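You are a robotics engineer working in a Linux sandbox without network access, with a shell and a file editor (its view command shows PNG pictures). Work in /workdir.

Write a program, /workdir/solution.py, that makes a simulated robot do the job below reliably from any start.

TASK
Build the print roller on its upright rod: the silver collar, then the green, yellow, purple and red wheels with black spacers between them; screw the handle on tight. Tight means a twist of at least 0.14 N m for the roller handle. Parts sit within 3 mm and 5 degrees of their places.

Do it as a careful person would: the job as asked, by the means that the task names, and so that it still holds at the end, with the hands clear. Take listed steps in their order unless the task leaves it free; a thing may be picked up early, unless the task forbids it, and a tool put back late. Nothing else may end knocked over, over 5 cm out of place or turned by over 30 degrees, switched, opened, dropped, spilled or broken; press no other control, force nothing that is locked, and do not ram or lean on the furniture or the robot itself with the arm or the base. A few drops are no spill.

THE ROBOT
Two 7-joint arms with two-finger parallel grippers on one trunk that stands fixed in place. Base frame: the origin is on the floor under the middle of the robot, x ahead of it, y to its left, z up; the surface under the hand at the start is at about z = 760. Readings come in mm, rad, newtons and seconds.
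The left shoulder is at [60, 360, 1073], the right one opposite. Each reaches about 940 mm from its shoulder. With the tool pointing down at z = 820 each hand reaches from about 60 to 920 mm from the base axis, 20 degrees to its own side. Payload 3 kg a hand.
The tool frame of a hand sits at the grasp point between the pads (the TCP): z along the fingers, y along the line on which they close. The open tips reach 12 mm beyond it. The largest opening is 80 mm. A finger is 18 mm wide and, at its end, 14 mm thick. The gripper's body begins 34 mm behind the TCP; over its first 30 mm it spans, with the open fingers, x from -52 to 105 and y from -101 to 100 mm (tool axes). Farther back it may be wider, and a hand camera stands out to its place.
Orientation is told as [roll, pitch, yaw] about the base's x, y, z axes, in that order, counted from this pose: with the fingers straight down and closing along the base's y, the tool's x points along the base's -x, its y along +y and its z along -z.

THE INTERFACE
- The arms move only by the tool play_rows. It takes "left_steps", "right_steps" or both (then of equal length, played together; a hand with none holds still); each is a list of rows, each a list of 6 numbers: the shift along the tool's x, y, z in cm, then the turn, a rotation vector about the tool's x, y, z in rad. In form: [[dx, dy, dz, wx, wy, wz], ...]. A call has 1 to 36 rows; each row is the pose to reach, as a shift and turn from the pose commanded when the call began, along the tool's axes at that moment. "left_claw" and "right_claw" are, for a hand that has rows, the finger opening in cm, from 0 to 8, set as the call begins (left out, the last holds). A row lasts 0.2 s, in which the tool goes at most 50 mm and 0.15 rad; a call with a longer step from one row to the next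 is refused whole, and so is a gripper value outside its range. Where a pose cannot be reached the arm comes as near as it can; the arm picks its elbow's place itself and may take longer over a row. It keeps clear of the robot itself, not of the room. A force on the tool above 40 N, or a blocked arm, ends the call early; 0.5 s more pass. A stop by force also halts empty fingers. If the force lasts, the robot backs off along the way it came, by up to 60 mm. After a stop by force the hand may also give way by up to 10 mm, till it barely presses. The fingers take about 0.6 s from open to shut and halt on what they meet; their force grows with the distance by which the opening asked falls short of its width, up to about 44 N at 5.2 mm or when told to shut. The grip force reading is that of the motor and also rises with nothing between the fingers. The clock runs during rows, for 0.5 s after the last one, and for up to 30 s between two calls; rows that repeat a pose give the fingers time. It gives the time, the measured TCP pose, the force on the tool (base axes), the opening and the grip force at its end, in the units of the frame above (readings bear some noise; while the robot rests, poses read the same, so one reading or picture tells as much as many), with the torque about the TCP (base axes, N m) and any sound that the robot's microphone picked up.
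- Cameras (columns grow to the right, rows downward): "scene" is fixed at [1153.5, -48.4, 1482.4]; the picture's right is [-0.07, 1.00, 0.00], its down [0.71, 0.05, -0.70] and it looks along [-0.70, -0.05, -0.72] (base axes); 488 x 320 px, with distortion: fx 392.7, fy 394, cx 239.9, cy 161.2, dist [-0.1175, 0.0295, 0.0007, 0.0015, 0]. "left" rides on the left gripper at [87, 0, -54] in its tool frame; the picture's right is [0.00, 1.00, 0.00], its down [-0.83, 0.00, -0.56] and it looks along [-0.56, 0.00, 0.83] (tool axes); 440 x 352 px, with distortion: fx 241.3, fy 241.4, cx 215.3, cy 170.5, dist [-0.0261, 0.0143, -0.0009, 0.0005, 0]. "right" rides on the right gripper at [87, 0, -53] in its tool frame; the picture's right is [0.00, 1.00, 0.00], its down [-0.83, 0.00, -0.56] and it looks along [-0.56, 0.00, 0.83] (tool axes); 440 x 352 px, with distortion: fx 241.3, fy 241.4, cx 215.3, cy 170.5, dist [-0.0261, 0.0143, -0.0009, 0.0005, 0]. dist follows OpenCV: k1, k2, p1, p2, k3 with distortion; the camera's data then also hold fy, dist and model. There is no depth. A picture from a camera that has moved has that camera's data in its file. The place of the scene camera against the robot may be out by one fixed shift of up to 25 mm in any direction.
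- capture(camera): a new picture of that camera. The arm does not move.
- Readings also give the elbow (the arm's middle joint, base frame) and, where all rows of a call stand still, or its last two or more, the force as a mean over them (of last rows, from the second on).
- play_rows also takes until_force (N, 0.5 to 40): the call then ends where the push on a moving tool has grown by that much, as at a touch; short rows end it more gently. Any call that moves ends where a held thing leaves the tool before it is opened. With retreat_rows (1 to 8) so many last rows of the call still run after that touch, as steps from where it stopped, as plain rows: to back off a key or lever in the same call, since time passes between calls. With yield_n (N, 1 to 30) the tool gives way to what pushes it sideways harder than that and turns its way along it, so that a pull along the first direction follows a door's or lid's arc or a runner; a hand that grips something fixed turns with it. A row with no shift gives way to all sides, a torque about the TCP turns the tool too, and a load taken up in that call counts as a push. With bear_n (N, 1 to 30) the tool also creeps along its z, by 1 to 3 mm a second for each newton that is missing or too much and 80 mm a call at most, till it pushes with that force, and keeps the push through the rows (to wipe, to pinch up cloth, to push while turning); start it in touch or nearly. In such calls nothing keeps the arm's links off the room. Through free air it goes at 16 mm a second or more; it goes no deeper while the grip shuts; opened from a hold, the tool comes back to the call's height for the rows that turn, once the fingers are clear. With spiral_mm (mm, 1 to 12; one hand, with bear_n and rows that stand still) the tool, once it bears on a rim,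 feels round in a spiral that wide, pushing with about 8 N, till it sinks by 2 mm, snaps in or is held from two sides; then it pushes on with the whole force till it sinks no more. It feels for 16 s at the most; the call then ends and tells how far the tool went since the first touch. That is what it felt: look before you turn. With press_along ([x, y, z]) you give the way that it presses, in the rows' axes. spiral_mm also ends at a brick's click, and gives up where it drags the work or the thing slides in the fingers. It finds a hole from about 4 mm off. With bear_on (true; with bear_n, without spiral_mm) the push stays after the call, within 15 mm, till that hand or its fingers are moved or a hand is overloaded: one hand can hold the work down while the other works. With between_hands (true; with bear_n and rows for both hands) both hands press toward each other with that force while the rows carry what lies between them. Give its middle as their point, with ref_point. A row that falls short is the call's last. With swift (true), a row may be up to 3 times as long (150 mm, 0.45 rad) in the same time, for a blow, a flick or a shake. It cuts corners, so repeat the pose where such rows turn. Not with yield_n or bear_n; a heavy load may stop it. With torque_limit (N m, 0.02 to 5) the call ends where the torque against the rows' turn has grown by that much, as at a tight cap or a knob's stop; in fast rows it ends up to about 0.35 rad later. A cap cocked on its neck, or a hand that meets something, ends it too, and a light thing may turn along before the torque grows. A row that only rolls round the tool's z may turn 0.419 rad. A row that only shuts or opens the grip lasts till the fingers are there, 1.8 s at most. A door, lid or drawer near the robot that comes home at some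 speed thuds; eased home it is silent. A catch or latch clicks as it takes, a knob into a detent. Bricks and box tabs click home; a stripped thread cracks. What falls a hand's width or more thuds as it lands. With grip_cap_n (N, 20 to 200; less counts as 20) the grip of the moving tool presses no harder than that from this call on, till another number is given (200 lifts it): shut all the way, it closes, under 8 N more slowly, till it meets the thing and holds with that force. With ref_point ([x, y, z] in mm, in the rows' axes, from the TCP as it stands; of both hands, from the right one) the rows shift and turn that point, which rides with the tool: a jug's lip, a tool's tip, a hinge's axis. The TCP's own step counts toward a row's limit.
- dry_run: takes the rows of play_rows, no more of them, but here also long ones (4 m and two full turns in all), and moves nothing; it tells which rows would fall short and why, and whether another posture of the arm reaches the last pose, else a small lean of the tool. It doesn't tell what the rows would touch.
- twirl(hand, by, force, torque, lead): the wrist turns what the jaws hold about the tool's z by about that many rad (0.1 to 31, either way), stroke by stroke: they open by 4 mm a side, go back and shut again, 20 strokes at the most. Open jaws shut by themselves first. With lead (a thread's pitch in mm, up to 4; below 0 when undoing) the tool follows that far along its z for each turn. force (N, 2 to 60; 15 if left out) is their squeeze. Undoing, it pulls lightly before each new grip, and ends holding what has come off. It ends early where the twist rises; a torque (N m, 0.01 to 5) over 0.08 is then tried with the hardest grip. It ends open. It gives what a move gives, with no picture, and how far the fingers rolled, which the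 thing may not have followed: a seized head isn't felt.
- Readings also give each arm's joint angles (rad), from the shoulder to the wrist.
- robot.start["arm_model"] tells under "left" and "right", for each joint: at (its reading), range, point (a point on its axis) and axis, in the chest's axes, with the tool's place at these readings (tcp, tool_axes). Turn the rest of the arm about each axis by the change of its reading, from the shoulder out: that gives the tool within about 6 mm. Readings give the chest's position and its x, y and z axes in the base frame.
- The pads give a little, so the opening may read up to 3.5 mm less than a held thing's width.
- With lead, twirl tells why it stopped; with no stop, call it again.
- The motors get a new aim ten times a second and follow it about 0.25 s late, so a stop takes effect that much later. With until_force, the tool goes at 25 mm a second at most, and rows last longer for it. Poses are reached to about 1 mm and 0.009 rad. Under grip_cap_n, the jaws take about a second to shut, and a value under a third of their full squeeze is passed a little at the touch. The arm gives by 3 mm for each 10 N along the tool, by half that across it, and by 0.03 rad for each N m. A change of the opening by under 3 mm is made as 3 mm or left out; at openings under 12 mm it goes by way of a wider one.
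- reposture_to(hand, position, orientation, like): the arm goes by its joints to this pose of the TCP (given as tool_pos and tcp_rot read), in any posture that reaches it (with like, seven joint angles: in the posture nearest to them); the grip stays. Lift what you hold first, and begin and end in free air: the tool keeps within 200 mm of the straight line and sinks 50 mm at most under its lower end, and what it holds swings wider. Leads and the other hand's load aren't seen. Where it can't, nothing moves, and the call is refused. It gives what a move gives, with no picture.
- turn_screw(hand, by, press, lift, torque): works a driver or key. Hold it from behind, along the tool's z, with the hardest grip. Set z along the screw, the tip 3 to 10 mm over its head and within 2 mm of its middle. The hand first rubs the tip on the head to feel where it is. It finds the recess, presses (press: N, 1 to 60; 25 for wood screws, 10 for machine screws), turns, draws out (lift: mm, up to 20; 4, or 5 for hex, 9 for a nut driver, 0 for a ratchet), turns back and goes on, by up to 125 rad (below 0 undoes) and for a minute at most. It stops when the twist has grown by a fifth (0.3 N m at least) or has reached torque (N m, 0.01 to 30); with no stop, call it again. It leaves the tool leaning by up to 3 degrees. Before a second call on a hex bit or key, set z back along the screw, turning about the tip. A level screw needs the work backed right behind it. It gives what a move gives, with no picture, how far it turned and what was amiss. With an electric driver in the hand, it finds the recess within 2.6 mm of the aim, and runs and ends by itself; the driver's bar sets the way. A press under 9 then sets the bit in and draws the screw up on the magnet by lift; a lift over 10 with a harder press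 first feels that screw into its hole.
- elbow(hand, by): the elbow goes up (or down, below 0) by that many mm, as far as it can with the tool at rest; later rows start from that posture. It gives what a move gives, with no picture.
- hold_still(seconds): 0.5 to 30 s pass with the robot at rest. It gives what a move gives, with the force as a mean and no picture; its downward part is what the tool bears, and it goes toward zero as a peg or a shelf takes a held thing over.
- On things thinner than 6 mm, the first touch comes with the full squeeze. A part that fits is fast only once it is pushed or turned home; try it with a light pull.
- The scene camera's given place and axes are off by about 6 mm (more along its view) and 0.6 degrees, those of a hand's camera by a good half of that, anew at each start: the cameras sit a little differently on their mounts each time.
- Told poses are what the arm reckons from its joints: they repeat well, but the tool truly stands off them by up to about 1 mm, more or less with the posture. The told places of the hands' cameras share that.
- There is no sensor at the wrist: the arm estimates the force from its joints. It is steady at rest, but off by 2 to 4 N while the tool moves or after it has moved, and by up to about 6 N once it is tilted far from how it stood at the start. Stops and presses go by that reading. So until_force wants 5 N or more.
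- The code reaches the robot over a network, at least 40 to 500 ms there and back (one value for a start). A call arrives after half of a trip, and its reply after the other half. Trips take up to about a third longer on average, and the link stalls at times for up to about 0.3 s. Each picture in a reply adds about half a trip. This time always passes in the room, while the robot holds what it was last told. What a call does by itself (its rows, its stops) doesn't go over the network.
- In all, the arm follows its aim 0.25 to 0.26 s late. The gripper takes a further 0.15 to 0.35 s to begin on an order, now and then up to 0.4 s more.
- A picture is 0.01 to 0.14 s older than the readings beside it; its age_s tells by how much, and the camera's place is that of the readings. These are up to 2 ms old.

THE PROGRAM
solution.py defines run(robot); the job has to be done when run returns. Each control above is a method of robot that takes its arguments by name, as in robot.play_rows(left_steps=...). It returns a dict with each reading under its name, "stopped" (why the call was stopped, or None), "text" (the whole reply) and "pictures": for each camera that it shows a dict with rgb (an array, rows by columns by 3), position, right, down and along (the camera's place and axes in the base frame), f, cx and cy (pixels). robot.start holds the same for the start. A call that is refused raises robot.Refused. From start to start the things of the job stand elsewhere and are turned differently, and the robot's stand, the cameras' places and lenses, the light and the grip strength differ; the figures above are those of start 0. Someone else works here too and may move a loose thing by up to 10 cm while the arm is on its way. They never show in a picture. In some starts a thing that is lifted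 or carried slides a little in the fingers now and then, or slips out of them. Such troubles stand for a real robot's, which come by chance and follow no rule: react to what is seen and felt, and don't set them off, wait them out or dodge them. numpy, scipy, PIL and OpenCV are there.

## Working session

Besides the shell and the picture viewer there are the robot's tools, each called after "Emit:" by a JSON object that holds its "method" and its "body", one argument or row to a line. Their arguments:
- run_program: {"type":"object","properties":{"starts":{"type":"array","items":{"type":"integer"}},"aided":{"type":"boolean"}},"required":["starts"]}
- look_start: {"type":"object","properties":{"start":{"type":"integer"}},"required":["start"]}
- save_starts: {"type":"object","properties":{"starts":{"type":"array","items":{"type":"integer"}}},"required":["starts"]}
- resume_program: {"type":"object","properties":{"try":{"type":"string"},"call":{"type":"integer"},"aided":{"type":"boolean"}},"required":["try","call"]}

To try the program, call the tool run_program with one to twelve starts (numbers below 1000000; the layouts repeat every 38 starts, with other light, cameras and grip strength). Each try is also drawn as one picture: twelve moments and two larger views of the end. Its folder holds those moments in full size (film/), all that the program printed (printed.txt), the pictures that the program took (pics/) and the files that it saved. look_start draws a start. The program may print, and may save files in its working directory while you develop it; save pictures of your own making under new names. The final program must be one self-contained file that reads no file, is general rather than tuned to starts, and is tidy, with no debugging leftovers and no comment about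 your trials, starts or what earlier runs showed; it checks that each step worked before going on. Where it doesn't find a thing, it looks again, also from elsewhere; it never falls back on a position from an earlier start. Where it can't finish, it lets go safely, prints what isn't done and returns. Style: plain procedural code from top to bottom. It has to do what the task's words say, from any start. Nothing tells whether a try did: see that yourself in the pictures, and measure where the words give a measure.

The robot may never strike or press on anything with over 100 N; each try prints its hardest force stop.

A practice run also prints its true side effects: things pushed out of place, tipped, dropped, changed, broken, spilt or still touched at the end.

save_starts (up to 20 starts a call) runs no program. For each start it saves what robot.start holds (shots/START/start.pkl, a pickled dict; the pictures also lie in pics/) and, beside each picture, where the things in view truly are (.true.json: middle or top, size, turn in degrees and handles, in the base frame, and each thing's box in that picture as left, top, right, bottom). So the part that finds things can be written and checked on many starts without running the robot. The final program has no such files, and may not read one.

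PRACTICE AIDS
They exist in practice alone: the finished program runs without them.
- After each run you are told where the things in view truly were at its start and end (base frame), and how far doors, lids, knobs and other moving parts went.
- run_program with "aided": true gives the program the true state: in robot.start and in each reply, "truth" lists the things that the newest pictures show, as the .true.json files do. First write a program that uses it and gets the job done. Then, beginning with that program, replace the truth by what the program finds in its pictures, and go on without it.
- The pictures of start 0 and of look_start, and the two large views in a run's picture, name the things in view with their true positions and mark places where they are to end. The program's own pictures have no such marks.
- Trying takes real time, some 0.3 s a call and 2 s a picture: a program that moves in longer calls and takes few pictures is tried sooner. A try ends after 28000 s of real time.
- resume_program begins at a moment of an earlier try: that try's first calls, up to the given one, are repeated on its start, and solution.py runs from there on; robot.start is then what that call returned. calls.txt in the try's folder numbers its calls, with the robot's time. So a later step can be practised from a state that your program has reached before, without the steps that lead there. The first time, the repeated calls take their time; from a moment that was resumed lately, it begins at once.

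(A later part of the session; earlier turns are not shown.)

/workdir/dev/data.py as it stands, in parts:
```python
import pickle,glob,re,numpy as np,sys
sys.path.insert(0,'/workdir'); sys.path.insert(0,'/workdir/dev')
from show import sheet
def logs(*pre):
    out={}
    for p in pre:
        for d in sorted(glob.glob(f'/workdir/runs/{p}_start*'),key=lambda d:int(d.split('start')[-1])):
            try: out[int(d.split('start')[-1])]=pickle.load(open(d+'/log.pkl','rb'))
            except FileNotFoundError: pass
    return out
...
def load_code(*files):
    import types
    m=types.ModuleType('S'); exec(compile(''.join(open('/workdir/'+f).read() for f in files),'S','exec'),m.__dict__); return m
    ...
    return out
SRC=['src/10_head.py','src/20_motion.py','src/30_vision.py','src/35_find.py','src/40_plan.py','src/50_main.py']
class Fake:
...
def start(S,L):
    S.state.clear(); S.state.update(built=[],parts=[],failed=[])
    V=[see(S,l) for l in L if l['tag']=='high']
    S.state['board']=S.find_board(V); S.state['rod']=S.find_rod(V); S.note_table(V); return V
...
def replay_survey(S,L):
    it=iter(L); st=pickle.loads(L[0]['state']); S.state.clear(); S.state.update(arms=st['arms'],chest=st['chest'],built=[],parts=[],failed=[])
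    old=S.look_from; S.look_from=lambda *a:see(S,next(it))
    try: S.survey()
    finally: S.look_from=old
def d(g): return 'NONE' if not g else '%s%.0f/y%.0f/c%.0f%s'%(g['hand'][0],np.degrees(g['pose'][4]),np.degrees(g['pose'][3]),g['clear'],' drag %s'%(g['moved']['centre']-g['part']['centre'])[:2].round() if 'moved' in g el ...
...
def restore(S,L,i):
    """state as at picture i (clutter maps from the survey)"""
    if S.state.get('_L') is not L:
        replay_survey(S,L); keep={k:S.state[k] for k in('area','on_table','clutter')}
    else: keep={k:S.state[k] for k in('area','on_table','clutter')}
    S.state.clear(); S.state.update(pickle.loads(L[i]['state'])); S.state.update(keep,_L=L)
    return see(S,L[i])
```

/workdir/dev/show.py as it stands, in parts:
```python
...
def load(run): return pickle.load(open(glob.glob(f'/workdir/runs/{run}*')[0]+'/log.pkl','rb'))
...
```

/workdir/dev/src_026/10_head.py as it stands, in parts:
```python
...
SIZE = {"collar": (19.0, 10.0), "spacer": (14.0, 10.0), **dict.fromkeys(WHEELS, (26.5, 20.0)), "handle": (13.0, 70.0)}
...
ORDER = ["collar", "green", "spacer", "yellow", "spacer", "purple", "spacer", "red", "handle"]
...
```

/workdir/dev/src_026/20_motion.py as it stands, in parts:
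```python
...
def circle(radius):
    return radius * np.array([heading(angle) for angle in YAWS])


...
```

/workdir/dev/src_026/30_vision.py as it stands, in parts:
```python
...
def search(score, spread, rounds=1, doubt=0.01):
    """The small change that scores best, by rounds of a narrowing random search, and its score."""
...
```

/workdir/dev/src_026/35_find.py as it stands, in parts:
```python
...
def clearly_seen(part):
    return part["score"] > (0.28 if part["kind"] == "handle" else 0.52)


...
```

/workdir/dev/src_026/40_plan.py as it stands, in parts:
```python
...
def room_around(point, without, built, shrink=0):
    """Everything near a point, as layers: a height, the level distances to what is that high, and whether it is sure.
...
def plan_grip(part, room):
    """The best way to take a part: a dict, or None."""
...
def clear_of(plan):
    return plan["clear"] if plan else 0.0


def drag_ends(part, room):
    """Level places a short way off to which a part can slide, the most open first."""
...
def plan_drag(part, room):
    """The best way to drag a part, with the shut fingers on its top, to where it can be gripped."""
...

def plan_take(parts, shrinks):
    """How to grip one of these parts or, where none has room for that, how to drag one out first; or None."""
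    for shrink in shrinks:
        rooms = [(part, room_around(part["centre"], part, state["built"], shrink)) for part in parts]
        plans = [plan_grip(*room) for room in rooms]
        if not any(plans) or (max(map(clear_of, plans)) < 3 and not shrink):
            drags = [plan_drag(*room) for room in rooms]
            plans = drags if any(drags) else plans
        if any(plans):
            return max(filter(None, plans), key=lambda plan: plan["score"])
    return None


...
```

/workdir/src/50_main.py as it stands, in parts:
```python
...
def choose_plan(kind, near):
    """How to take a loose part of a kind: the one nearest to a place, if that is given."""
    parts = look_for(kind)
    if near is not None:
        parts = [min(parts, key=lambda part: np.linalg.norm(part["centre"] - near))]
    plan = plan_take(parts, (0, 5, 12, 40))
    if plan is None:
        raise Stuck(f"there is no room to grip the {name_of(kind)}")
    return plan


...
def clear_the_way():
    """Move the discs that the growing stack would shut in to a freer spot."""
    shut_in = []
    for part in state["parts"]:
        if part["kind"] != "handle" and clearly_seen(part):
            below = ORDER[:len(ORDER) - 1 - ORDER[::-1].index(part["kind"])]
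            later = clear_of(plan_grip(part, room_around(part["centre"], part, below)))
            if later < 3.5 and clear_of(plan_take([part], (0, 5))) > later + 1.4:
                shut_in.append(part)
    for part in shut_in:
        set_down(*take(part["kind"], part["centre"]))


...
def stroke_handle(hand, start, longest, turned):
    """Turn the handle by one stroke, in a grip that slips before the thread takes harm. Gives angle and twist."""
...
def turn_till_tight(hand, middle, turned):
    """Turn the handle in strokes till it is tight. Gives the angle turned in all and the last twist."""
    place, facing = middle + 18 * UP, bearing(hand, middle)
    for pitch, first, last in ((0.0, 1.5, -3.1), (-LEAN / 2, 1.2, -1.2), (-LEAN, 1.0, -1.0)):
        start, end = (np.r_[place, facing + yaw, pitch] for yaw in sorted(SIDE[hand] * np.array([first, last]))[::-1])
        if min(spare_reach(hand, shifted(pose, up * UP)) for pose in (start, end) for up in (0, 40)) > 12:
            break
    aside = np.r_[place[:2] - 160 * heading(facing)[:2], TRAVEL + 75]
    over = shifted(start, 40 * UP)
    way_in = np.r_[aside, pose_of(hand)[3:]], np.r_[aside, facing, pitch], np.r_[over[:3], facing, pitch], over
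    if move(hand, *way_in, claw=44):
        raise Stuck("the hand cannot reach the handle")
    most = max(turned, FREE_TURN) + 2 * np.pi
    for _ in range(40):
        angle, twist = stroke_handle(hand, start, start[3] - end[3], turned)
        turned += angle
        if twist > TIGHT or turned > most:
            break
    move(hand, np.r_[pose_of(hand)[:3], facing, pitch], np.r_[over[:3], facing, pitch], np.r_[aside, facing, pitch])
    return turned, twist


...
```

```bash
cd /workdir; python3 - <<'E'
import re,glob
for f in sorted(glob.glob('runs/02[0136]_start*/dbg.txt')):
    t=open(f).read().replace('np.float64',''); H=re.findall(r"HANDLE .*\('roller handle', (\S+), \[(\S+),.*'roller rod', (\S+),",t); T=re.findall(r'TURNED \(\((\S+?)\), \(?([-\d.]+)',t)
    if len(H)>1 and T:
        w=lambda a:(a+180)%360-180
        print(f[6:8]+'_'+f[14:-8],'rel %+.0f'%w(float(H[-1][0])-float(H[-1][2])-float(H[0][0])+float(H[0][2])),'rod %+.0f'%w(float(H[-1][2])-float(H[0][2])),'%.2f tw %.2f'%(float(T[-1][0]),float(T[-1][1])),end=' | ' )
E
echo; grep -E "^  #25[2-5] " runs/026_start23/dbg.txt | cut -c1-150
```

```text
21_1 rel +0 rod -37 26.09 tw 0.22 | 21_10 rel +0 rod -29 26.48 tw 0.25 | 21_13 rel +0 rod -26 25.74 tw 0.29 | 21_14 rel +1 rod -3 25.40 tw 0.29 | 21_16 rel +1 rod +12 32.08 tw 0.22 | 21_2 rel -1 rod -2 25.99 tw 0.25 | 21_3 rel +0 rod -40 25.98 tw 0.28 | 21_6 rel +0 rod -28 25.81 tw 0.23 | 21_7 rel +0 rod -10 25.41 tw 0.23 | 23_11 rel +0 rod -9 25.32 tw 0.41 | 23_15 rel +0 rod -20 25.59 tw 0.36 | 23_16 rel +0 rod -34 25.74 tw 0.31 | 23_19 rel +0 rod +0 25.18 tw 0.26 | 23_20 rel +1 rod -5 25.31 tw 0.38 | 23_21 rel +0 rod -18 25.47 tw 0.35 | 23_22 rel -1 rod -2 25.26 tw 0.35 | 23_24 rel +0 rod -17 25.55 tw 0.40 | 23_4 rel +0 rod -1 25.43 tw 0.42 | 23_5 rel +0 rod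 +2 25.15 tw 0.37 | 23_8 rel +0 rod -4 25.46 tw 0.35 | 23_9 rel -1 rod -2 25.38 tw 0.38 | 26_1 rel +0 rod -16 25.52 tw 0.31 | 26_20 rel -1 rod -11 25.37 tw 0.34 | 26_23 rel +1 rod -7 25.27 tw 0.23 | 26_25 rel +0 rod +2 25.52 tw 0.27 | 26_38 rel +0 rod -18 25.49 tw 0.23 | 26_40 rel -1 rod -13 25.38 tw 0.33 | 26_41 rel +0 rod -8 25.31 tw 0.26 | 26_45 rel +0 rod -1 25.56 tw 0.24 | 26_48 rel +1 rod -8 25.31 tw 0.28 | 26_50 rel +0 rod +1 25.16 tw 0.37 | 26_55 rel +0 rod -18 25.48 tw 0.27 | 26_56 rel +0 rod -17 25.46 tw 0.41 | 
  #252 t569 r set_jaws<stroke_handle<turn_till_tight [643.4, 0.4, 1016.8] [0.0, 0.0, -2.63] F [-0.4, 0.6, 0.0] Tz -0.06 -0.12 gap 25.7  
  #253 t572 r stroke_handle<turn_till_tight<screw_handle [643.7, 0.5, 1016.5] [-0.0, 0.0, 2.45] F [-0.6, -0.1, 2.3] Tz 0.02 -0.14 gap 25.7  
  #254 t574 r set_jaws<stroke_handle<turn_till_tight [643.9, 0.4, 1015.3] [-0.0, 0.0, 2.45] F [-0.7, -0.7, 0.1] Tz 0.17 -0.13 gap 43.7  
  #255 t577 r settle<stroke_handle<turn_till_tight [644.4, 0.6, 1016.4] [-0.0, -0.0, -2.63] F [-0.9, 1.4, 0.3] Tz -0.21 -0.12 gap 43.7  
```

Emit:
{"method": "resume_program", "body": {
  "try": "026_start23",
  "call": 254
}}

```text
start 23: the program ran to its end; ended at 592 s after 18 calls; force stops 0; side effects: roller rod is still touched; picture: runs/028_start23/film.png
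truly, at the start (base frame, mm): collar middle [535.0, -195.0, 774.0], turned -90.0 degrees; print wheel middle [645.0, -200.0, 779.0], turned -90.0 degrees; spacer ring middle [546.0, -11.0, 774.0], turned 171.0 degrees; print wheel middle [637.0, 274.0, 779.0], turned 22.0 degrees; spacer ring middle [533.0, 217.0, 774.0], turned 90.0 degrees; print wheel middle [634.0, -99.0, 779.0], turned 5.0 degrees; spacer ring middle [584.0, 44.0, 774.0], turned 86.0 degrees; print wheel middle [651.0, 128.0, 779.0], turned 1.0 degrees; roller handle middle [511.0, -246.0, 784.0], turned 98.0 degrees; roller rod middle [645.0, 0.0, 870.0], turned -90.0 degrees; roller work board middle [575.0, 0.0, 782.0], turned -90.0 degrees; bottle cap middle [770.0, 200.0, 766.0], turned -90.0 degrees; spare mixing cup middle [810.0, -305.0, 775.0], turned -50.0 degrees; wide flat paintbrush middle [763.0, -120.0, 794.0], turned 65.0 degrees; round paintbrush middle [822.0, -400.0, 771.0], turned 0.0 degrees; fine liner brush middle [821.0, -440.0, 770.0], turned 0.0 degrees
truly, at the end (base frame, mm): print wheel middle [644.0, -1.0, 859.0], turned -24.0 degrees; spacer ring middle [644.0, -1.0, 904.0], turned 150.0 degrees; print wheel middle [644.0, 0.0, 889.0], turned -4.0 degrees; spacer ring middle [645.0, 0.0, 874.0], turned 72.0 degrees; print wheel middle [644.0, -1.0, 919.0], turned -1.0 degrees; spacer ring middle [645.0, -1.0, 934.0], turned 60.0 degrees; print wheel middle [645.0, -1.0, 949.0], turned 5.0 degrees; roller handle middle [644.0, 0.0, 995.0], turned 177.0 degrees; roller rod middle [644.0, 0.0, 870.0], turned -89.0 degrees; roller work board middle [575.0, 0.0, 782.0], turned -90.0 degrees; violet paint jar middle [805.0, -17.0, 779.0], turned -98.0 degrees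; mixing cup middle [782.0, -86.0, 775.0], turned -90.0 degrees; wide flat paintbrush middle [763.0, -120.0, 794.0], turned 65.0 degrees; grass painting middle [811.0, 0.0, 760.0], its own corners [[737.0, 103.0, 760.0], [740.0, -108.0, 760.0], [888.0, -104.0, 760.0], [887.0, 105.0, 760.0]], 100% lying open; bottle cap middle [770.0, 200.0, 766.0], turned -90.0 degrees; paint jar lid middle [840.0, 215.0, 765.0], turned -70.0 degrees
start 2.449 0.17 -0.13 43.7 0.1 28.9 
shut 2.448 0.1 -0.15 25.7 28.4 29.1 
undo 2.457 -0.07 -0.04 25.7 29.3 29.2 
undo 2.471 -0.2 0.03 25.7 28.7 28.7 
undo 2.48 -0.15 0.03 25.7 28.9 28.9 
undo 2.492 -0.16 0.03 25.7 28.9 29.2 
undo 2.506 -0.06 0.03 25.7 29.1 28.8 
undo 2.52 -0.01 0.04 25.7 29.1 29.0 
undo 2.527 0.04 0.04 25.7 28.8 28.9 
undo 2.545 0.06 0.04 25.7 28.4 29.0 
undo 2.552 0.07 0.03 25.7 28.8 28.8 
undo 2.566 0.07 0.03 25.7 28.9 28.8 
undo 2.58 0.04 0.04 25.7 28.4 29.3 
undo 2.594 0.0 0.04 25.7 29.0 29.2 
undo 2.601 0.03 0.03 25.7 29.1 29.0 
undo 2.615 0.09 0.04 25.7 28.7 28.7 
undo 2.629 0.04 0.05 25.7 29.0 29.1 
undo 2.643 0.02 0.04 25.7 28.2 28.8 
open 2.643 0.04 0.02 43.7 0.1 28.9
```

```bash
cd /workdir; python3 - <<'E'
import re,glob
for f in sorted(glob.glob('runs/02[36]_start*/dbg.txt')):
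    L=open(f).read().split('\n'); out=[]; R=[]
    for i,l in enumerate(L):
        m=re.search(r'Tz (\S+) (\S+) gap',l)
        if m: R.append((float(m[1]),float(m[2])))
        if l.startswith('STROKE') and L[i-1].startswith('TWIST'):
            o=R[-1]; out.append('holder %s avg %.2f'%([round(o[1]-r[1],2) for r in R[-4:-1]],float(l.split()[2][:-1])))
    print(f[6:8]+'_'+f[14:-8],' ; '.join(out))
E
```

```text
23_11 holder [-0.08, 0.52, 0.43] avg 0.42
23_15 holder [-0.05, 0.34, 0.4] avg 0.36
23_16 holder [0.32, 0.27, 0.21] avg 0.31
23_19 holder [-0.18, 0.14, 0.19] avg 0.26
23_20 holder [-0.15, 0.34, 0.54] avg 0.38
23_21 holder [-0.15, 0.2, 0.31] avg 0.35
23_22 holder [0.0, 0.29, 0.36] avg 0.36
23_24 holder [-0.1, 0.28, 0.38] avg 0.40
23_4 holder [-0.11, 0.42, 0.47] avg 0.42
23_5 holder [0.23, 0.34, 0.33] avg 0.37
23_8 holder [-0.07, 0.3, 0.11] avg 0.35
23_9 holder [-0.16, 0.35, 0.27] avg 0.38
26_1 holder [-0.17, 0.19, 0.24] avg 0.19 ; holder [-0.12, 0.33, 0.3] avg 0.31
26_20 holder [-0.12, 0.27, 0.23] avg 0.34
26_23 holder [0.01, 0.05, 0.08] avg 0.08 ; holder [-0.11, 0.3, 0.04] avg 0.24
26_25 holder [0.2, 0.21, 0.22] avg 0.26
26_38 holder [-0.06, 0.22, 0.26] avg 0.23
26_40 holder [-0.08, 0.18, 0.33] avg 0.34
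26_41 holder [-0.03, 0.25, 0.19] avg 0.26
26_45 holder [-0.28, 0.19, 0.1] avg 0.24
26_48 holder [-0.15, 0.26, 0.3] avg 0.28
26_50 holder [-0.06, 0.32, 0.43] avg 0.37
26_55 holder [-0.14, 0.26, 0.27] avg 0.27
26_56 holder [0.06, 0.57, 0.26] avg 0.42
```

```bash
cd /workdir; python3 - <<'E'
def sub(p,a,b):
    s=open(p).read(); assert s.count(a)==1,(p,a,s.count(a)); open(p,'w').write(s.replace(a,b))
Z='src/50_main.py'
sub(Z,'"""Turn the handle in strokes till it is tight. Gives the angle turned in all and the last twist."""','"""Turn the handle till it feels tight, and by one stroke more. Gives the angle in all and the greatest twist."""')
sub(Z,'''    most = max(turned, FREE_TURN) + 2 * np.pi
    for _ in range(40):
        angle, twist = stroke_handle(hand, start, start[3] - end[3], turned)
        turned += angle
        if twist > TIGHT or turned > most:
            break
''','''    most, twists = max(turned, FREE_TURN) + 2 * np.pi, [0.0]
    for _ in range(40):
        angle, twist = stroke_handle(hand, start, start[3] - end[3], turned)
        turned += angle
        twists.append(twist)
        if twists[-2] > TIGHT or turned > most:
            break
''')
sub(Z,'    return turned, twist\n','    return turned, max(twists)\n')
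E
dev/build.sh src/*.py dev/shim.py; rm -rf dev/src_029; cp -r src dev/src_029; awk 'length>120' src/*.py; python3 -m pyflakes --version 2>/dev/null
```

```text
(no output)
```

Emit:
{"method": "run_program", "body": {
  "starts": [47,52,57,60,62,54,42,44,39,51,59,49],
  "aided": true
}}

```text
start 47: the program ran to its end; ended at 310 s after 139 calls; force stops 0; side effects: none; picture: runs/029_start47/film.png
truly, at the start (base frame, mm): collar middle [573.0, -148.0, 774.0], turned -169.0 degrees; print wheel middle [645.0, -150.0, 779.0], turned -90.0 degrees; spacer ring middle [535.0, 149.0, 774.0], turned 22.0 degrees; print wheel middle [640.0, 250.0, 779.0], turned -90.0 degrees; spacer ring middle [645.0, -228.0, 774.0], turned 31.0 degrees; print wheel middle [645.0, -60.0, 779.0], turned -90.0 degrees; spacer ring middle [699.0, 48.0, 771.0], turned 150.0 degrees; print wheel middle [616.0, 139.0, 779.0], turned 34.0 degrees; roller handle middle [518.0, -200.0, 784.0], turned 77.0 degrees; roller rod middle [645.0, 50.0, 870.0], turned -90.0 degrees; bottle cap middle [770.0, 250.0, 766.0], turned -90.0 degrees; roller work board middle [575.0, 50.0, 782.0], turned -90.0 degrees; paint jar lid middle [840.0, 265.0, 765.0], turned -70.0 degrees; blank drawing sheet middle [795.0, 435.0, 760.0], its own corners [[714.0, 534.0, 760.0], [729.0, 325.0, 760.0], [876.0, 335.0, 760.0], [862.0, 545.0, 760.0]], 100% lying open; paint jar lid middle [915.0, 235.0, 794.0], turned -80.0 degrees; white paint jar middle [915.0, 235.0, 779.0], turned -80.0 degrees
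truly, at the end (base frame, mm): print wheel middle [645.0, 50.0, 859.0], turned -68.0 degrees; spacer ring middle [645.0, 50.0, 904.0], turned 13.0 degrees; print wheel middle [645.0, 50.0, 889.0], turned -103.0 degrees; print wheel middle [645.0, 50.0, 919.0], turned -90.0 degrees; spacer ring middle [699.0, 48.0, 771.0], turned 150.0 degrees; print wheel middle [616.0, 139.0, 779.0], turned 34.0 degrees; roller handle middle [548.0, -207.0, 782.0], turned -9.0 degrees; sponge middle [780.0, -510.0, 776.0]
Stopped: there is no room to grip the spacer. Not done: put on the spacer, put on the red wheel, put on the handle, screw the handle tight.
real 673 s, cpu 87 s, 33 pictures

start 52: the program ran to its end; ended at 873 s after 343 calls; force stops 0; side effects: none; picture: runs/029_start52/film.png
truly, at the start (base frame, mm): collar middle [585.0, -145.0, 774.0], turned -90.0 degrees; print wheel middle [695.0, -150.0, 779.0], turned -90.0 degrees; spacer ring middle [561.0, -41.0, 774.0], turned -103.0 degrees; print wheel middle [690.0, 250.0, 779.0], turned -90.0 degrees; spacer ring middle [527.0, 93.0, 774.0], turned 176.0 degrees; print wheel middle [713.0, -51.0, 779.0], turned -89.0 degrees; spacer ring middle [747.0, 104.0, 772.0], turned 88.0 degrees; print wheel middle [685.0, 160.0, 779.0], turned -90.0 degrees; roller handle middle [576.0, 13.0, 784.0], turned -145.0 degrees; spare mixing cup middle [860.0, -255.0, 775.0], turned -50.0 degrees; wide flat paintbrush middle [813.0, -70.0, 794.0], turned 65.0 degrees; round paintbrush middle [872.0, -350.0, 771.0], turned 0.0 degrees; roller rod middle [695.0, 50.0, 870.0], turned -90.0 degrees; fine liner brush middle [871.0, -390.0, 770.0], turned 0.0 degrees
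truly, at the end (base frame, mm): print wheel middle [695.0, 51.0, 859.0], turned -96.0 degrees; print wheel middle [695.0, 51.0, 889.0], turned -160.0 degrees; print wheel middle [695.0, 51.0, 919.0], turned -119.0 degrees; print wheel middle [695.0, 50.0, 949.0], turned -95.0 degrees; roller handle middle [695.0, 50.0, 995.0], turned -126.0 degrees
Done: the roller is built and its handle is tightened to about 0.47 N m.
real 3131 s, cpu 124 s, 59 pictures

start 57: the program ran to its end; ended at 606 s after 275 calls; force stops 0; side effects: none; picture: runs/029_start57/film.png
truly, at the start (base frame, mm): collar middle [607.0, -243.0, 774.0], turned 24.0 degrees; print wheel middle [693.0, -228.0, 779.0], turned -45.0 degrees; spacer ring middle [511.0, 117.0, 774.0], turned -111.0 degrees; print wheel middle [709.0, 239.0, 777.0], turned -104.0 degrees; spacer ring middle [524.0, -18.0, 774.0], turned 165.0 degrees; print wheel middle [702.0, -141.0, 779.0], turned -160.0 degrees; spacer ring middle [752.0, 43.0, 770.0], turned -69.0 degrees; print wheel middle [685.0, 60.0, 779.0], turned -90.0 degrees; roller handle middle [510.0, -228.0, 782.0], turned 67.0 degrees; roller rod middle [695.0, -50.0, 870.0], turned -90.0 degrees; roller work board middle [625.0, -50.0, 782.0], turned -90.0 degrees; bottle cap middle [820.0, 150.0, 766.0], turned -90.0 degrees; paint jar lid middle [890.0, 165.0, 765.0], turned -70.0 degrees
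truly, at the end (base frame, mm): print wheel middle [695.0, -50.0, 859.0], turned -81.0 degrees; print wheel middle [695.0, -50.0, 889.0], turned 112.0 degrees; print wheel middle [695.0, -50.0, 919.0], turned 153.0 degrees; print wheel middle [695.0, -50.0, 949.0], turned -120.0 degrees; roller handle middle [695.0, -50.0, 995.0], turned 106.0 degrees
Done: the roller is built and its handle is tightened to about 0.40 N m.
real 2526 s, cpu 80 s, 47 pictures

start 60: the program ran to its end; ended at 644 s after 275 calls; force stops 0; side effects: none; picture: runs/029_start60/film.png
truly, at the start (base frame, mm): collar middle [535.0, -195.0, 774.0], turned -90.0 degrees; print wheel middle [645.0, -200.0, 779.0], turned -90.0 degrees; spacer ring middle [535.0, 45.0, 774.0], turned -74.0 degrees; print wheel middle [640.0, 200.0, 779.0], turned -90.0 degrees; spacer ring middle [467.0, 82.0, 774.0], turned -127.0 degrees; print wheel middle [645.0, -110.0, 779.0], turned -90.0 degrees; spacer ring middle [696.0, -51.0, 773.0], turned -63.0 degrees; print wheel middle [635.0, 110.0, 779.0], turned -90.0 degrees; roller handle middle [499.0, -52.0, 784.0], turned -41.0 degrees; spare mixing cup middle [810.0, -305.0, 775.0], turned -50.0 degrees; roller rod middle [645.0, 0.0, 870.0], turned -90.0 degrees; wide flat paintbrush middle [763.0, -120.0, 794.0], turned 65.0 degrees; round paintbrush middle [822.0, -400.0, 771.0], turned 0.0 degrees; fine liner brush middle [821.0, -440.0, 770.0], turned 0.0 degrees; roller work board middle [575.0, 0.0, 782.0], turned -90.0 degrees; bottle cap middle [770.0, 200.0, 766.0], turned -90.0 degrees
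truly, at the end (base frame, mm): print wheel middle [645.0, 0.0, 859.0], turned -102.0 degrees; print wheel middle [645.0, 1.0, 889.0], turned -151.0 degrees; print wheel middle [645.0, 1.0, 919.0], turned -106.0 degrees; print wheel middle [645.0, 0.0, 949.0], turned -92.0 degrees; roller handle middle [645.0, 0.0, 995.0], turned -125.0 degrees; sponge middle [780.0, -560.0, 776.0]
Done: the roller is built and its handle is tightened to about 0.49 N m.
real 2599 s, cpu 77 s, 49 pictures

start 62: the program ran to its end; ended at 712 s after 308 calls; force stops 0; side effects: none; picture: runs/029_start62/film.png
truly, at the start (base frame, mm): collar middle [585.0, -95.0, 774.0], turned -90.0 degrees; print wheel middle [695.0, -100.0, 779.0], turned -90.0 degrees; spacer ring middle [563.0, -1.0, 774.0], turned -112.0 degrees; print wheel middle [704.0, 312.0, 779.0], turned -54.0 degrees; spacer ring middle [626.0, 27.0, 774.0], turned -15.0 degrees; print wheel middle [709.0, 3.0, 779.0], turned -55.0 degrees; spacer ring middle [597.0, 179.0, 774.0], turned -36.0 degrees; print wheel middle [685.0, 210.0, 779.0], turned -90.0 degrees; roller handle middle [577.0, 84.0, 784.0], turned -67.0 degrees; roller rod middle [695.0, 100.0, 870.0], turned -90.0 degrees; roller work board middle [625.0, 100.0, 782.0], turned -90.0 degrees; spare mixing cup middle [860.0, -205.0, 775.0], turned -50.0 degrees; bottle cap middle [820.0, 300.0, 766.0], turned -90.0 degrees; round paintbrush middle [872.0, -300.0, 771.0], turned 0.0 degrees; fine liner brush middle [870.0, -340.0, 770.0], turned 0.0 degrees; wide flat paintbrush middle [813.0, -20.0, 794.0], turned 65.0 degrees
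truly, at the end (base frame, mm): print wheel middle [697.0, 99.0, 859.0], turned -104.0 degrees; print wheel middle [697.0, 100.0, 889.0], turned -106.0 degrees; print wheel middle [697.0, 99.0, 919.0], turned -89.0 degrees; print wheel middle [697.0, 99.0, 949.0], turned -112.0 degrees; roller handle middle [697.0, 99.0, 995.0], turned 56.0 degrees
Done: the roller is built and its handle is tightened to about 0.40 N m.
real 2685 s, cpu 79 s, 53 pictures

start 54: the program ran to its end; ended at 630 s after 281 calls; force stops 0; side effects: none; picture: runs/029_start54/film.png
truly, at the start (base frame, mm): collar middle [534.0, -125.0, 774.0], turned 82.0 degrees; print wheel middle [645.0, -150.0, 779.0], turned -90.0 degrees; spacer ring middle [482.0, 71.0, 774.0], turned 28.0 degrees; print wheel middle [623.0, 321.0, 779.0], turned -41.0 degrees; spacer ring middle [461.0, -87.0, 774.0], turned 160.0 degrees; print wheel middle [643.0, -50.0, 779.0], turned -54.0 degrees; spacer ring middle [569.0, 100.0, 774.0], turned -175.0 degrees; print wheel middle [645.0, 117.0, 779.0], turned -177.0 degrees; roller handle middle [515.0, -204.0, 782.0], turned 74.0 degrees; roller rod middle [645.0, 50.0, 870.0], turned -90.0 degrees; bottle cap middle [770.0, 250.0, 766.0], turned -90.0 degrees; roller work board middle [575.0, 50.0, 782.0], turned -90.0 degrees; spare mixing cup middle [810.0, -255.0, 775.0], turned -50.0 degrees; wide flat paintbrush middle [763.0, -70.0, 794.0], turned 65.0 degrees; round paintbrush middle [822.0, -350.0, 771.0], turned 0.0 degrees; paint jar lid middle [840.0, 265.0, 765.0], turned -70.0 degrees
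truly, at the end (base frame, mm): print wheel middle [645.0, 50.0, 859.0], turned -114.0 degrees; print wheel middle [645.0, 50.0, 889.0], turned -103.0 degrees; print wheel middle [645.0, 50.0, 919.0], turned -94.0 degrees; print wheel middle [645.0, 50.0, 949.0], turned 30.0 degrees; roller handle middle [645.0, 50.0, 995.0], turned 73.0 degrees; sponge middle [780.0, -510.0, 776.0]; blank drawing sheet middle [795.0, 435.0, 760.0], its own corners [[714.0, 534.0, 760.0], [729.0, 325.0, 760.0], [876.0, 335.0, 760.0], [862.0, 545.0, 760.0]], 100% lying open
Done: the roller is built and its handle is tightened to about 0.30 N m.
real 2701 s, cpu 68 s, 49 pictures

start 42: the program ran to its end; ended at 706 s after 321 calls; force stops 0; side effects: none; picture: runs/029_start42/film.png
truly, at the start (base frame, mm): collar middle [535.0, -195.0, 774.0], turned -90.0 degrees; print wheel middle [645.0, -200.0, 779.0], turned -90.0 degrees; spacer ring middle [556.0, -85.0, 774.0], turned -110.0 degrees; print wheel middle [629.0, 273.0, 779.0], turned -26.0 degrees; spacer ring middle [499.0, -261.0, 774.0], turned -167.0 degrees; print wheel middle [645.0, -110.0, 779.0], turned -90.0 degrees; spacer ring middle [518.0, 127.0, 774.0], turned -115.0 degrees; print wheel middle [641.0, 115.0, 779.0], turned -166.0 degrees; roller handle middle [551.0, -25.0, 784.0], turned 116.0 degrees; roller rod middle [645.0, 0.0, 870.0], turned -90.0 degrees; roller work board middle [575.0, 0.0, 782.0], turned -90.0 degrees; bottle cap middle [770.0, 200.0, 766.0], turned -90.0 degrees; violet paint jar middle [805.0, -17.0, 779.0], turned -98.0 degrees; paint jar lid middle [840.0, 215.0, 765.0], turned -70.0 degrees; grass painting middle [811.0, 0.0, 760.0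], its own corners [[737.0, 103.0, 760.0], [740.0, -108.0, 760.0], [888.0, -104.0, 760.0], [887.0, 105.0, 760.0]], 100% lying open; wide flat paintbrush middle [763.0, -120.0, 794.0], turned 65.0 degrees
truly, at the end (base frame, mm): print wheel middle [644.0, 0.0, 859.0], turned -127.0 degrees; print wheel middle [644.0, 0.0, 889.0], turned -80.0 degrees; print wheel middle [644.0, 0.0, 919.0], turned -128.0 degrees; print wheel middle [644.0, 0.0, 949.0], turned 166.0 degrees; roller handle middle [644.0, 0.0, 995.0], turned -152.0 degrees; sponge middle [780.0, -560.0, 776.0]
Done: the roller is built and its handle is tightened to about 0.38 N m.
real 2785 s, cpu 94 s, 64 pictures

start 44: the program ran to its end; ended at 614 s after 277 calls; force stops 0; side effects: none; picture: runs/029_start44/film.png
truly, at the start (base frame, mm): collar middle [570.0, -294.0, 774.0], turned 127.0 degrees; print wheel middle [695.0, -300.0, 779.0], turned -90.0 degrees; spacer ring middle [551.0, 113.0, 774.0], turned -26.0 degrees; print wheel middle [679.0, 151.0, 779.0], turned -104.0 degrees; spacer ring middle [586.0, -163.0, 774.0], turned 141.0 degrees; print wheel middle [677.0, -214.0, 779.0], turned -35.0 degrees; spacer ring middle [610.0, 89.0, 774.0], turned 83.0 degrees; print wheel middle [674.0, 10.0, 779.0], turned -94.0 degrees; roller handle middle [598.0, -30.0, 784.0], turned 50.0 degrees; roller rod middle [695.0, -100.0, 870.0], turned -90.0 degrees; bottle cap middle [820.0, 100.0, 766.0], turned -90.0 degrees; roller work board middle [625.0, -100.0, 782.0], turned -90.0 degrees
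truly, at the end (base frame, mm): print wheel middle [695.0, -100.0, 859.0], turned -73.0 degrees; print wheel middle [694.0, -100.0, 889.0], turned -141.0 degrees; print wheel middle [695.0, -100.0, 919.0], turned -67.0 degrees; print wheel middle [694.0, -100.0, 949.0], turned -117.0 degrees; roller handle middle [694.0, -100.0, 995.0], turned -118.0 degrees
Done: the roller is built and its handle is tightened to about 0.46 N m.
real 2556 s, cpu 65 s, 49 pictures

start 39: the program ran to its end; ended at 646 s after 283 calls; force stops 0; side effects: none; picture: runs/029_start39/film.png
truly, at the start (base frame, mm): collar middle [515.0, -292.0, 774.0], turned -84.0 degrees; print wheel middle [645.0, -300.0, 779.0], turned -90.0 degrees; spacer ring middle [522.0, -187.0, 774.0], turned 96.0 degrees; print wheel middle [640.0, 100.0, 779.0], turned -90.0 degrees; spacer ring middle [514.0, 76.0, 774.0], turned 124.0 degrees; print wheel middle [633.0, -207.0, 779.0], turned -115.0 degrees; spacer ring middle [584.0, 174.0, 774.0], turned 95.0 degrees; print wheel middle [635.0, 10.0, 779.0], turned -90.0 degrees; roller handle middle [485.0, -136.0, 784.0], turned -99.0 degrees; roller rod middle [645.0, -100.0, 870.0], turned -90.0 degrees; bottle cap middle [770.0, 100.0, 766.0], turned -90.0 degrees; blank drawing sheet middle [795.0, 285.0, 760.0], its own corners [[714.0, 385.0, 760.0], [729.0, 175.0, 760.0], [876.0, 185.0, 760.0], [861.0, 395.0, 760.0]], 100% lying open; roller work board middle [575.0, -100.0, 782.0], turned -90.0 degrees; paint jar lid middle [840.0, 115.0, 765.0], turned -70.0 degrees; paint jar lid middle [915.0, 85.0, 794.0], turned -80.0 degrees; wide flat paintbrush middle [763.0, -220.0, 794.0], turned 65.0 degrees
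truly, at the end (base frame, mm): print wheel middle [645.0, -101.0, 859.0], turned -77.0 degrees; print wheel middle [645.0, -100.0, 889.0], turned -84.0 degrees; print wheel middle [645.0, -100.0, 919.0], turned -119.0 degrees; print wheel middle [645.0, -100.0, 949.0], turned -93.0 degrees; roller handle middle [645.0, -100.0, 995.0], turned -129.0 degrees; postcard-size canvas board middle [765.0, 525.0, 762.0], turned -95.0 degrees
truly, parts that move: desk fan vanes turns from 0 (shut) to 180 (open) degrees: 0 at the start, 0 to 0 on the way, 0 at the end
Done: the roller is built and its handle is tightened to about 0.43 N m.
real 2648 s, cpu 71 s, 49 pictures

start 51: the program ran to its end; ended at 638 s after 291 calls; force stops 0; side effects: none; picture: runs/029_start51/film.png
truly, at the start (base frame, mm): collar middle [618.0, -158.0, 774.0], turned 90.0 degrees; print wheel middle [745.0, -150.0, 779.0], turned -90.0 degrees; spacer ring middle [609.0, 23.0, 774.0], turned 6.0 degrees; print wheel middle [740.0, 250.0, 779.0], turned -90.0 degrees; spacer ring middle [686.0, 42.0, 774.0], turned 2.0 degrees; print wheel middle [745.0, -60.0, 779.0], turned -90.0 degrees; spacer ring middle [607.0, 230.0, 774.0], turned -109.0 degrees; print wheel middle [735.0, 115.0, 779.0], turned 176.0 degrees; roller handle middle [698.0, -287.0, 775.0], turned 85.0 degrees; roller rod middle [745.0, 50.0, 870.0], turned -90.0 degrees; spare mixing cup middle [910.0, -255.0, 775.0], turned -50.0 degrees; roller work board middle [675.0, 50.0, 782.0], turned -90.0 degrees
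truly, at the end (base frame, mm): print wheel middle [746.0, 49.0, 859.0], turned -119.0 degrees; print wheel middle [746.0, 49.0, 889.0], turned -132.0 degrees; print wheel middle [745.0, 49.0, 919.0], turned -119.0 degrees; print wheel middle [746.0, 49.0, 949.0], turned -111.0 degrees; roller handle middle [745.0, 49.0, 995.0], turned 15.0 degrees
Done: the roller is built and its handle is tightened to about 0.36 N m.
real 2586 s, cpu 85 s, 51 pictures

start 59: the program ran to its end; ended at 743 s after 279 calls; force stops 0; side effects: none; picture: runs/029_start59/film.png
truly, at the start (base frame, mm): collar middle [585.0, -245.0, 774.0], turned -90.0 degrees; print wheel middle [681.0, -261.0, 779.0], turned -104.0 degrees; spacer ring middle [617.0, 204.0, 774.0], turned -59.0 degrees; print wheel middle [682.0, 106.0, 779.0], turned -119.0 degrees; spacer ring middle [519.0, 19.0, 774.0], turned 10.0 degrees; print wheel middle [695.0, -160.0, 779.0], turned -90.0 degrees; spacer ring middle [613.0, -30.0, 774.0], turned -65.0 degrees; print wheel middle [696.0, 16.0, 779.0], turned 98.0 degrees; roller handle middle [520.0, -113.0, 783.0], turned 95.0 degrees; roller rod middle [695.0, -50.0, 870.0], turned -90.0 degrees; roller work board middle [625.0, -50.0, 782.0], turned -90.0 degrees; bottle cap middle [820.0, 150.0, 766.0], turned -90.0 degrees; wide flat paintbrush middle [813.0, -170.0, 794.0], turned 65.0 degrees; paint jar lid middle [890.0, 165.0, 765.0], turned -70.0 degrees
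truly, at the end (base frame, mm): print wheel middle [694.0, -50.0, 859.0], turned -125.0 degrees; print wheel middle [694.0, -50.0, 889.0], turned -165.0 degrees; print wheel middle [694.0, -50.0, 919.0], turned -138.0 degrees; print wheel middle [694.0, -50.0, 949.0], turned 159.0 degrees; roller handle middle [694.0, -50.0, 995.0], turned -129.0 degrees
truly, parts that move: spare paint drawer slides from 0 (shut) to 320 (open) mm: 0 at the start, 0 to 0 on the way, 0 at the end
Done: the roller is built and its handle is tightened to about 0.33 N m.
real 2898 s, cpu 72 s, 49 pictures

start 49: the program ran to its end; ended at 635 s after 307 calls; force stops 0; side effects: none; picture: runs/029_start49/film.png
truly, at the start (base frame, mm): collar middle [685.0, -145.0, 774.0], turned -90.0 degrees; print wheel middle [795.0, -150.0, 779.0], turned -90.0 degrees; spacer ring middle [657.0, 180.0, 774.0], turned -90.0 degrees; print wheel middle [790.0, 250.0, 779.0], turned -90.0 degrees; spacer ring middle [685.0, 123.0, 774.0], turned 155.0 degrees; print wheel middle [795.0, -60.0, 779.0], turned -90.0 degrees; spacer ring middle [829.0, 328.0, 774.0], turned 125.0 degrees; print wheel middle [783.0, 137.0, 779.0], turned 71.0 degrees; roller handle middle [609.0, -209.0, 782.0], turned -75.0 degrees; roller rod middle [795.0, 50.0, 870.0], turned -90.0 degrees; roller work board middle [725.0, 50.0, 782.0], turned -90.0 degrees
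truly, at the end (base frame, mm): print wheel middle [795.0, 49.0, 859.0], turned -82.0 degrees; print wheel middle [795.0, 50.0, 889.0], turned -138.0 degrees; print wheel middle [795.0, 50.0, 919.0], turned -139.0 degrees; print wheel middle [795.0, 50.0, 949.0], turned 45.0 degrees; roller handle middle [795.0, 50.0, 995.0], turned -133.0 degrees
Done: the roller is built and its handle is tightened to about 0.26 N m.
real 2702 s, cpu 68 s, 53 pictures
```

```bash
cd /workdir; grep -v "^ " runs/029_start47/dbg.txt | cut -c1-175 | head -14; echo ...; grep -v "^  " runs/029_start47/dbg.txt | cut -c1-175 | grep -B8 EXC; cat > /tmp/v.py <<'E'
import sys; sys.path.insert(0,'/workdir/dev')
from data import *
import cv2
S=load_code(*SRC); ims=[]
for run,s in(('029',47),('023',9)):
    L=pickle.load(open(f'/workdir/runs/{run}_start{s}/log.pkl','rb'))
    replay_survey(S,L); st=S.state
    print(s,'rod',st['rod'].round(1),'board',st['board'])
    for p in st['parts']:
        if p['kind']=='spacer' and p['centre'][0]>690:
            print(p['centre'].round(1),p['axis'].round(2),round(p['score'],2))
            for sh in(0,5,12,40):
                for b in([],S.ORDER[:2],S.ORDER[:6]):
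                    room=S.room_around(p['centre'],p,b,sh); print('  shrink',sh,'built',len(b),d(S.plan_grip(p,room)),d(S.plan_drag(p,room)),len(S.drag_ends(p,room)))
    c=(st['clutter']*255).astype(np.uint8).copy(); c[...,0]|=(st['on_table']*40).astype(np.uint8)
    for p in st['parts']+[dict(centre=st['rod'],kind='green')]:
        u=((p['centre'][:2]-st['area'][0,0])/S.CELL)[::-1].astype(int); cv2.circle(c,tuple(int(x) for x in u),int(S.SIZE[p['kind']][0]/S.CELL),(0,255,255),1)
    ims.append(cv2.resize(c[80:,120:620],None,fx=2,fy=2,interpolation=0))
cv2.imwrite('/tmp/a.png',np.vstack(ims))
E
python3 /tmp/v.py
```

```text
CAL left 0.88 [3.6, 1.9, -3.4]
CAL right 0.86 [-1.9, 2.1, 4.4]
ROD True [645.1, 50.0, 972.0] err [0.1, -0.0, 0.0] tilt 0
PARTS g0.87(644,-150) r0.85(616,138) s0.80(697,48) s0.77(534,149) p0.76(644,-60) y0.71(639,249) c0.71(572,-149)
PARTS g0.87(644,-150) r0.84(615,138) s0.80(697,48) s0.77(534,149) p0.76(644,-60) y0.73(639,249) c0.71(572,-149)
PARTS g0.87(644,-150) r0.82(616,139) p0.71(644,-60) s0.70(644,-227) s0.70(699,48) s0.69(535,148) c0.67(572,-148) y0.64(640,249) h0.50(516,-199)
PARTS g0.86(645,-150) r0.82(616,139) c0.82(573,-147) p0.73(645,-60) s0.73(646,-227) s0.70(699,48) s0.69(535,148) y0.64(640,249) h0.49(517,-199)
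GRIP collar right [573.48, -146.76, 782.2, 3.28, 0.0] clear 14.4 score 0.82 [0.0, 0.0, 1.0] err [0.5, 1.2, -0.0] tilt 0
PARTS r0.82(616,139) s0.79(645,-228) p0.73(645,-60) g0.72(645,-150) s0.70(699,48) s0.69(535,148) c0.67(573,-148) y0.64(640,249) h0.49(517,-199)
GRIP collar right [573.29, -148.15, 782.3, 3.28, 0.0] clear 15.6 score 0.67 [0.0, 0.0, 1.0] err [0.3, -0.2, 0.1] tilt 0
HELD collar True [-1.0, 0.0, 8.6] pitch -0 tilt 1 err [-1.6, -0.1, -0.6] tilt 0
REST [508.01, -39.47, 782.82, 3.52, -0.0]
GRIP collar right [507.48, -40.65, 785.11, 3.28, 0.75] clear 14.4 score 0.60 [0.0, 0.0, 1.0] err [-65.5, 107.3, -40.0] tilt 0
PARTS r0.82(616,139) g0.80(644,-150) s0.79(645,-228) s0.70(699,48) p0.69(645,-60) s0.69(535,148) c0.66(508,-40) y0.64(640,249) h0.49(517,-199)
...
GRIP purple right [646.0, -60.64, 785.47, 3.56, 0.52] clear 14.4 score 0.61 [0.0, 0.0, 1.0] err [1.0, -0.6, 0.4] tilt 0
 #126 pic30 right pinch<take<add
HELD purple True [-3.7, -0.4, 4.8] pitch 30 tilt 0 err [0.4, -0.3, -0.7] tilt 1
 #128 pic31 right put_on_rod<add
ROD True [645.1, 49.8, 972.0] err [0.1, -0.2, 0.0] tilt 0
HELD purple True [-2.8, 0.0, 5.2] pitch 30 tilt 0 err [1.4, 0.8, 0.6] tilt 1
 #136 pic32 right look_from<tops_the_stack<add
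TOP purple ([644.9, 50.4, 924.1], 'err [-0.1, 0.4, 5.1] tilt 0')
EXC Traceback (most recent call last):
47 rod [645.1  50.  972. ] board (array([575.1306069 ,  50.03996452]), np.float64(-0.0008466979773946632))
[698.5  48.2 770.7] [0.46 0.03 0.89] 0.7
  shrink 0 built 0 NONE NONE 9
  shrink 0 built 2 NONE NONE 9
  shrink 0 built 6 NONE NONE 9
  shrink 5 built 0 NONE NONE 21
  shrink 5 built 2 NONE NONE 21
  shrink 5 built 6 NONE NONE 21
  shrink 12 built 0 NONE l40/y68/c4 drag [40. 69.] 26
  shrink 12 built 2 NONE NONE 26
  shrink 12 built 6 NONE NONE 26
  shrink 40 built 0 NONE l40/y68/c7 drag [58. 56.] 29
  shrink 40 built 2 NONE NONE 29
  shrink 40 built 6 NONE NONE 29
9 rod [645.9  49.5 972. ] board (array([575.85256496,  49.60210113]), np.float64(-0.0015678448690466702))
[699.5  46.6 770.5] [0.45 0.03 0.89] 0.73
  shrink 0 built 0 NONE NONE 14
  shrink 0 built 2 NONE NONE 14
  shrink 0 built 6 NONE NONE 14
  shrink 5 built 0 NONE l40/y68/c4 drag [40. 69.] 24
  shrink 5 built 2 NONE NONE 24
  shrink 5 built 6 NONE NONE 24
  shrink 12 built 0 NONE l40/y68/c4 drag [40. 69.] 25
  shrink 12 built 2 NONE NONE 25
  shrink 12 built 6 NONE NONE 25
  shrink 40 built 0 NONE l40/y68/c6 drag [58. 56.] 29
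  shrink 40 built 2 NONE l40/y44/c4 drag [19. 78.] 29
  shrink 40 built 6 NONE NONE 29
```

View /tmp/a.png

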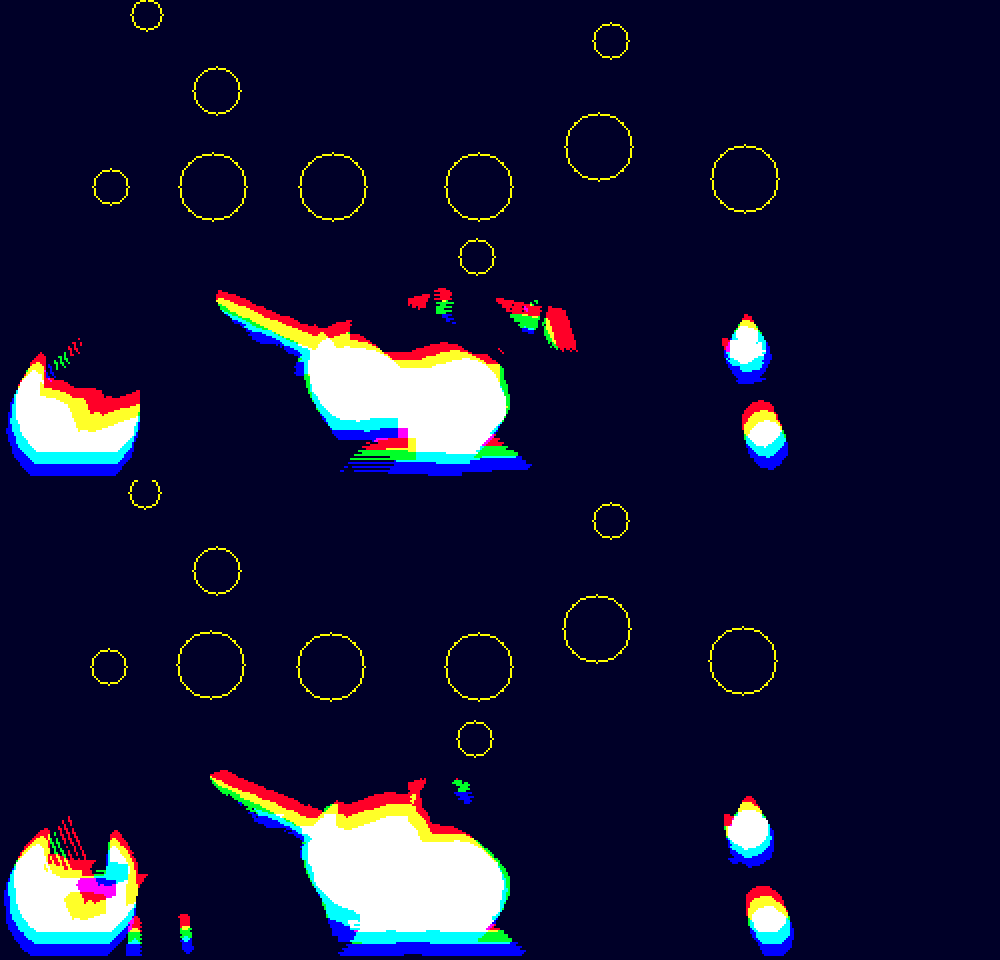

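```bash
cd /workdir; python3 - <<'E'
def sub(p,a,b):
    s=open(p).read(); assert s.count(a)==1,(p,a,s.count(a)); open(p,'w').write(s.replace(a,b))
P,Z='src/40_plan.py','src/50_main.py'
sub(P,'def plan_take(parts, shrinks):','def plan_take(parts):')
sub(P,'for shrink in shrinks:','for shrink in (0, 5, 12, 40):')
sub(Z,'plan_take(parts, (0, 5, 12, 40))','plan_take(parts)')
sub(Z,'plan_take([part], (0, 5))','plan_take([part])')
E
cat > /tmp/v.py <<'E'
import sys; sys.path.insert(0,'/workdir/dev')
from data import *
S=load_code(*SRC)
for run in sys.argv[1:]:
  for s,L in logs(run).items():
    try: replay_survey(S,L)
    except Exception as e: print(s,'replay',repr(e)); continue
    st=S.state; out=[]
    for p in st['parts']:
        if p['kind']!='handle':
            below=S.ORDER[:len(S.ORDER)-1-S.ORDER[::-1].index(p['kind'])]
            later=S.clear_of(S.plan_grip(p,S.room_around(p['centre'],p,below)))
            if later<3.5:
                g=S.plan_take([p]); out.append('%s(%.0f,%.0f) sc%.2f later %.1f now %s %s'%(p['kind'],*(p['centre']-st['rod'])[:2],p['score'],later,d(g),'MOVE' if S.clear_of(g)>later+1.4 and S.clearly_seen(p) else ''))
    if out or len(st['parts'])!=9: print(run,s,'L%d'%(s%38),len(st['parts']),' | '.join(out),flush=True)
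E
(python3 /tmp/v.py 029 021 > /tmp/o1.txt 2>&1 &  python3 /tmp/v.py 023 026 > /tmp/o2.txt 2>&1; wait); cat /tmp/o1.txt /tmp/o2.txt | cut -c1-230
```

```text
029 47 L9 9 spacer(53,-2) sc0.70 later 0.0 now l40/y68/c4 drag [40. 69.] MOVE
029 51 L13 9 red(-10,64) sc0.82 later 3.0 now l43/y76/c9 MOVE | spacer(-59,-11) sc0.71 later 0.0 now l30/y-196/c4 MOVE
029 52 L14 9 spacer(53,55) sc0.70 later 0.0 now l22/y76/c5 drag [58. 56.] MOVE
029 57 L19 9 spacer(55,92) sc0.69 later 2.8 now l0/y-180/c3 
029 59 L21 9 red(-1,65) sc0.83 later 3.0 now r30/y124/c5 MOVE
029 60 L22 9 spacer(52,-50) sc0.70 later 1.8 now r24/y-12/c3 MOVE
021 9 L9 9 spacer(52,-2) sc0.75 later 0.0 now l30/y52/c3 drag [40. 69.] MOVE
021 13 L13 9 red(-8,63) sc0.84 later 1.2 now l30/y68/c4 MOVE | spacer(-56,-13) sc0.69 later 0.0 now l15/y-196/c4 MOVE
021 14 L14 9 spacer(51,54) sc0.67 later 0.0 now l40/y76/c3 drag [25. 43.] MOVE
021 22 L22 9 spacer(51,-50) sc0.64 later 1.2 now r24/y-12/c3 MOVE
023 9 L9 9 spacer(54,-3) sc0.73 later 0.0 now l40/y68/c4 drag [40. 69.] MOVE
023 22 L22 9 spacer(51,-49) sc0.63 later 1.3 now r24/y-12/c3 MOVE
```

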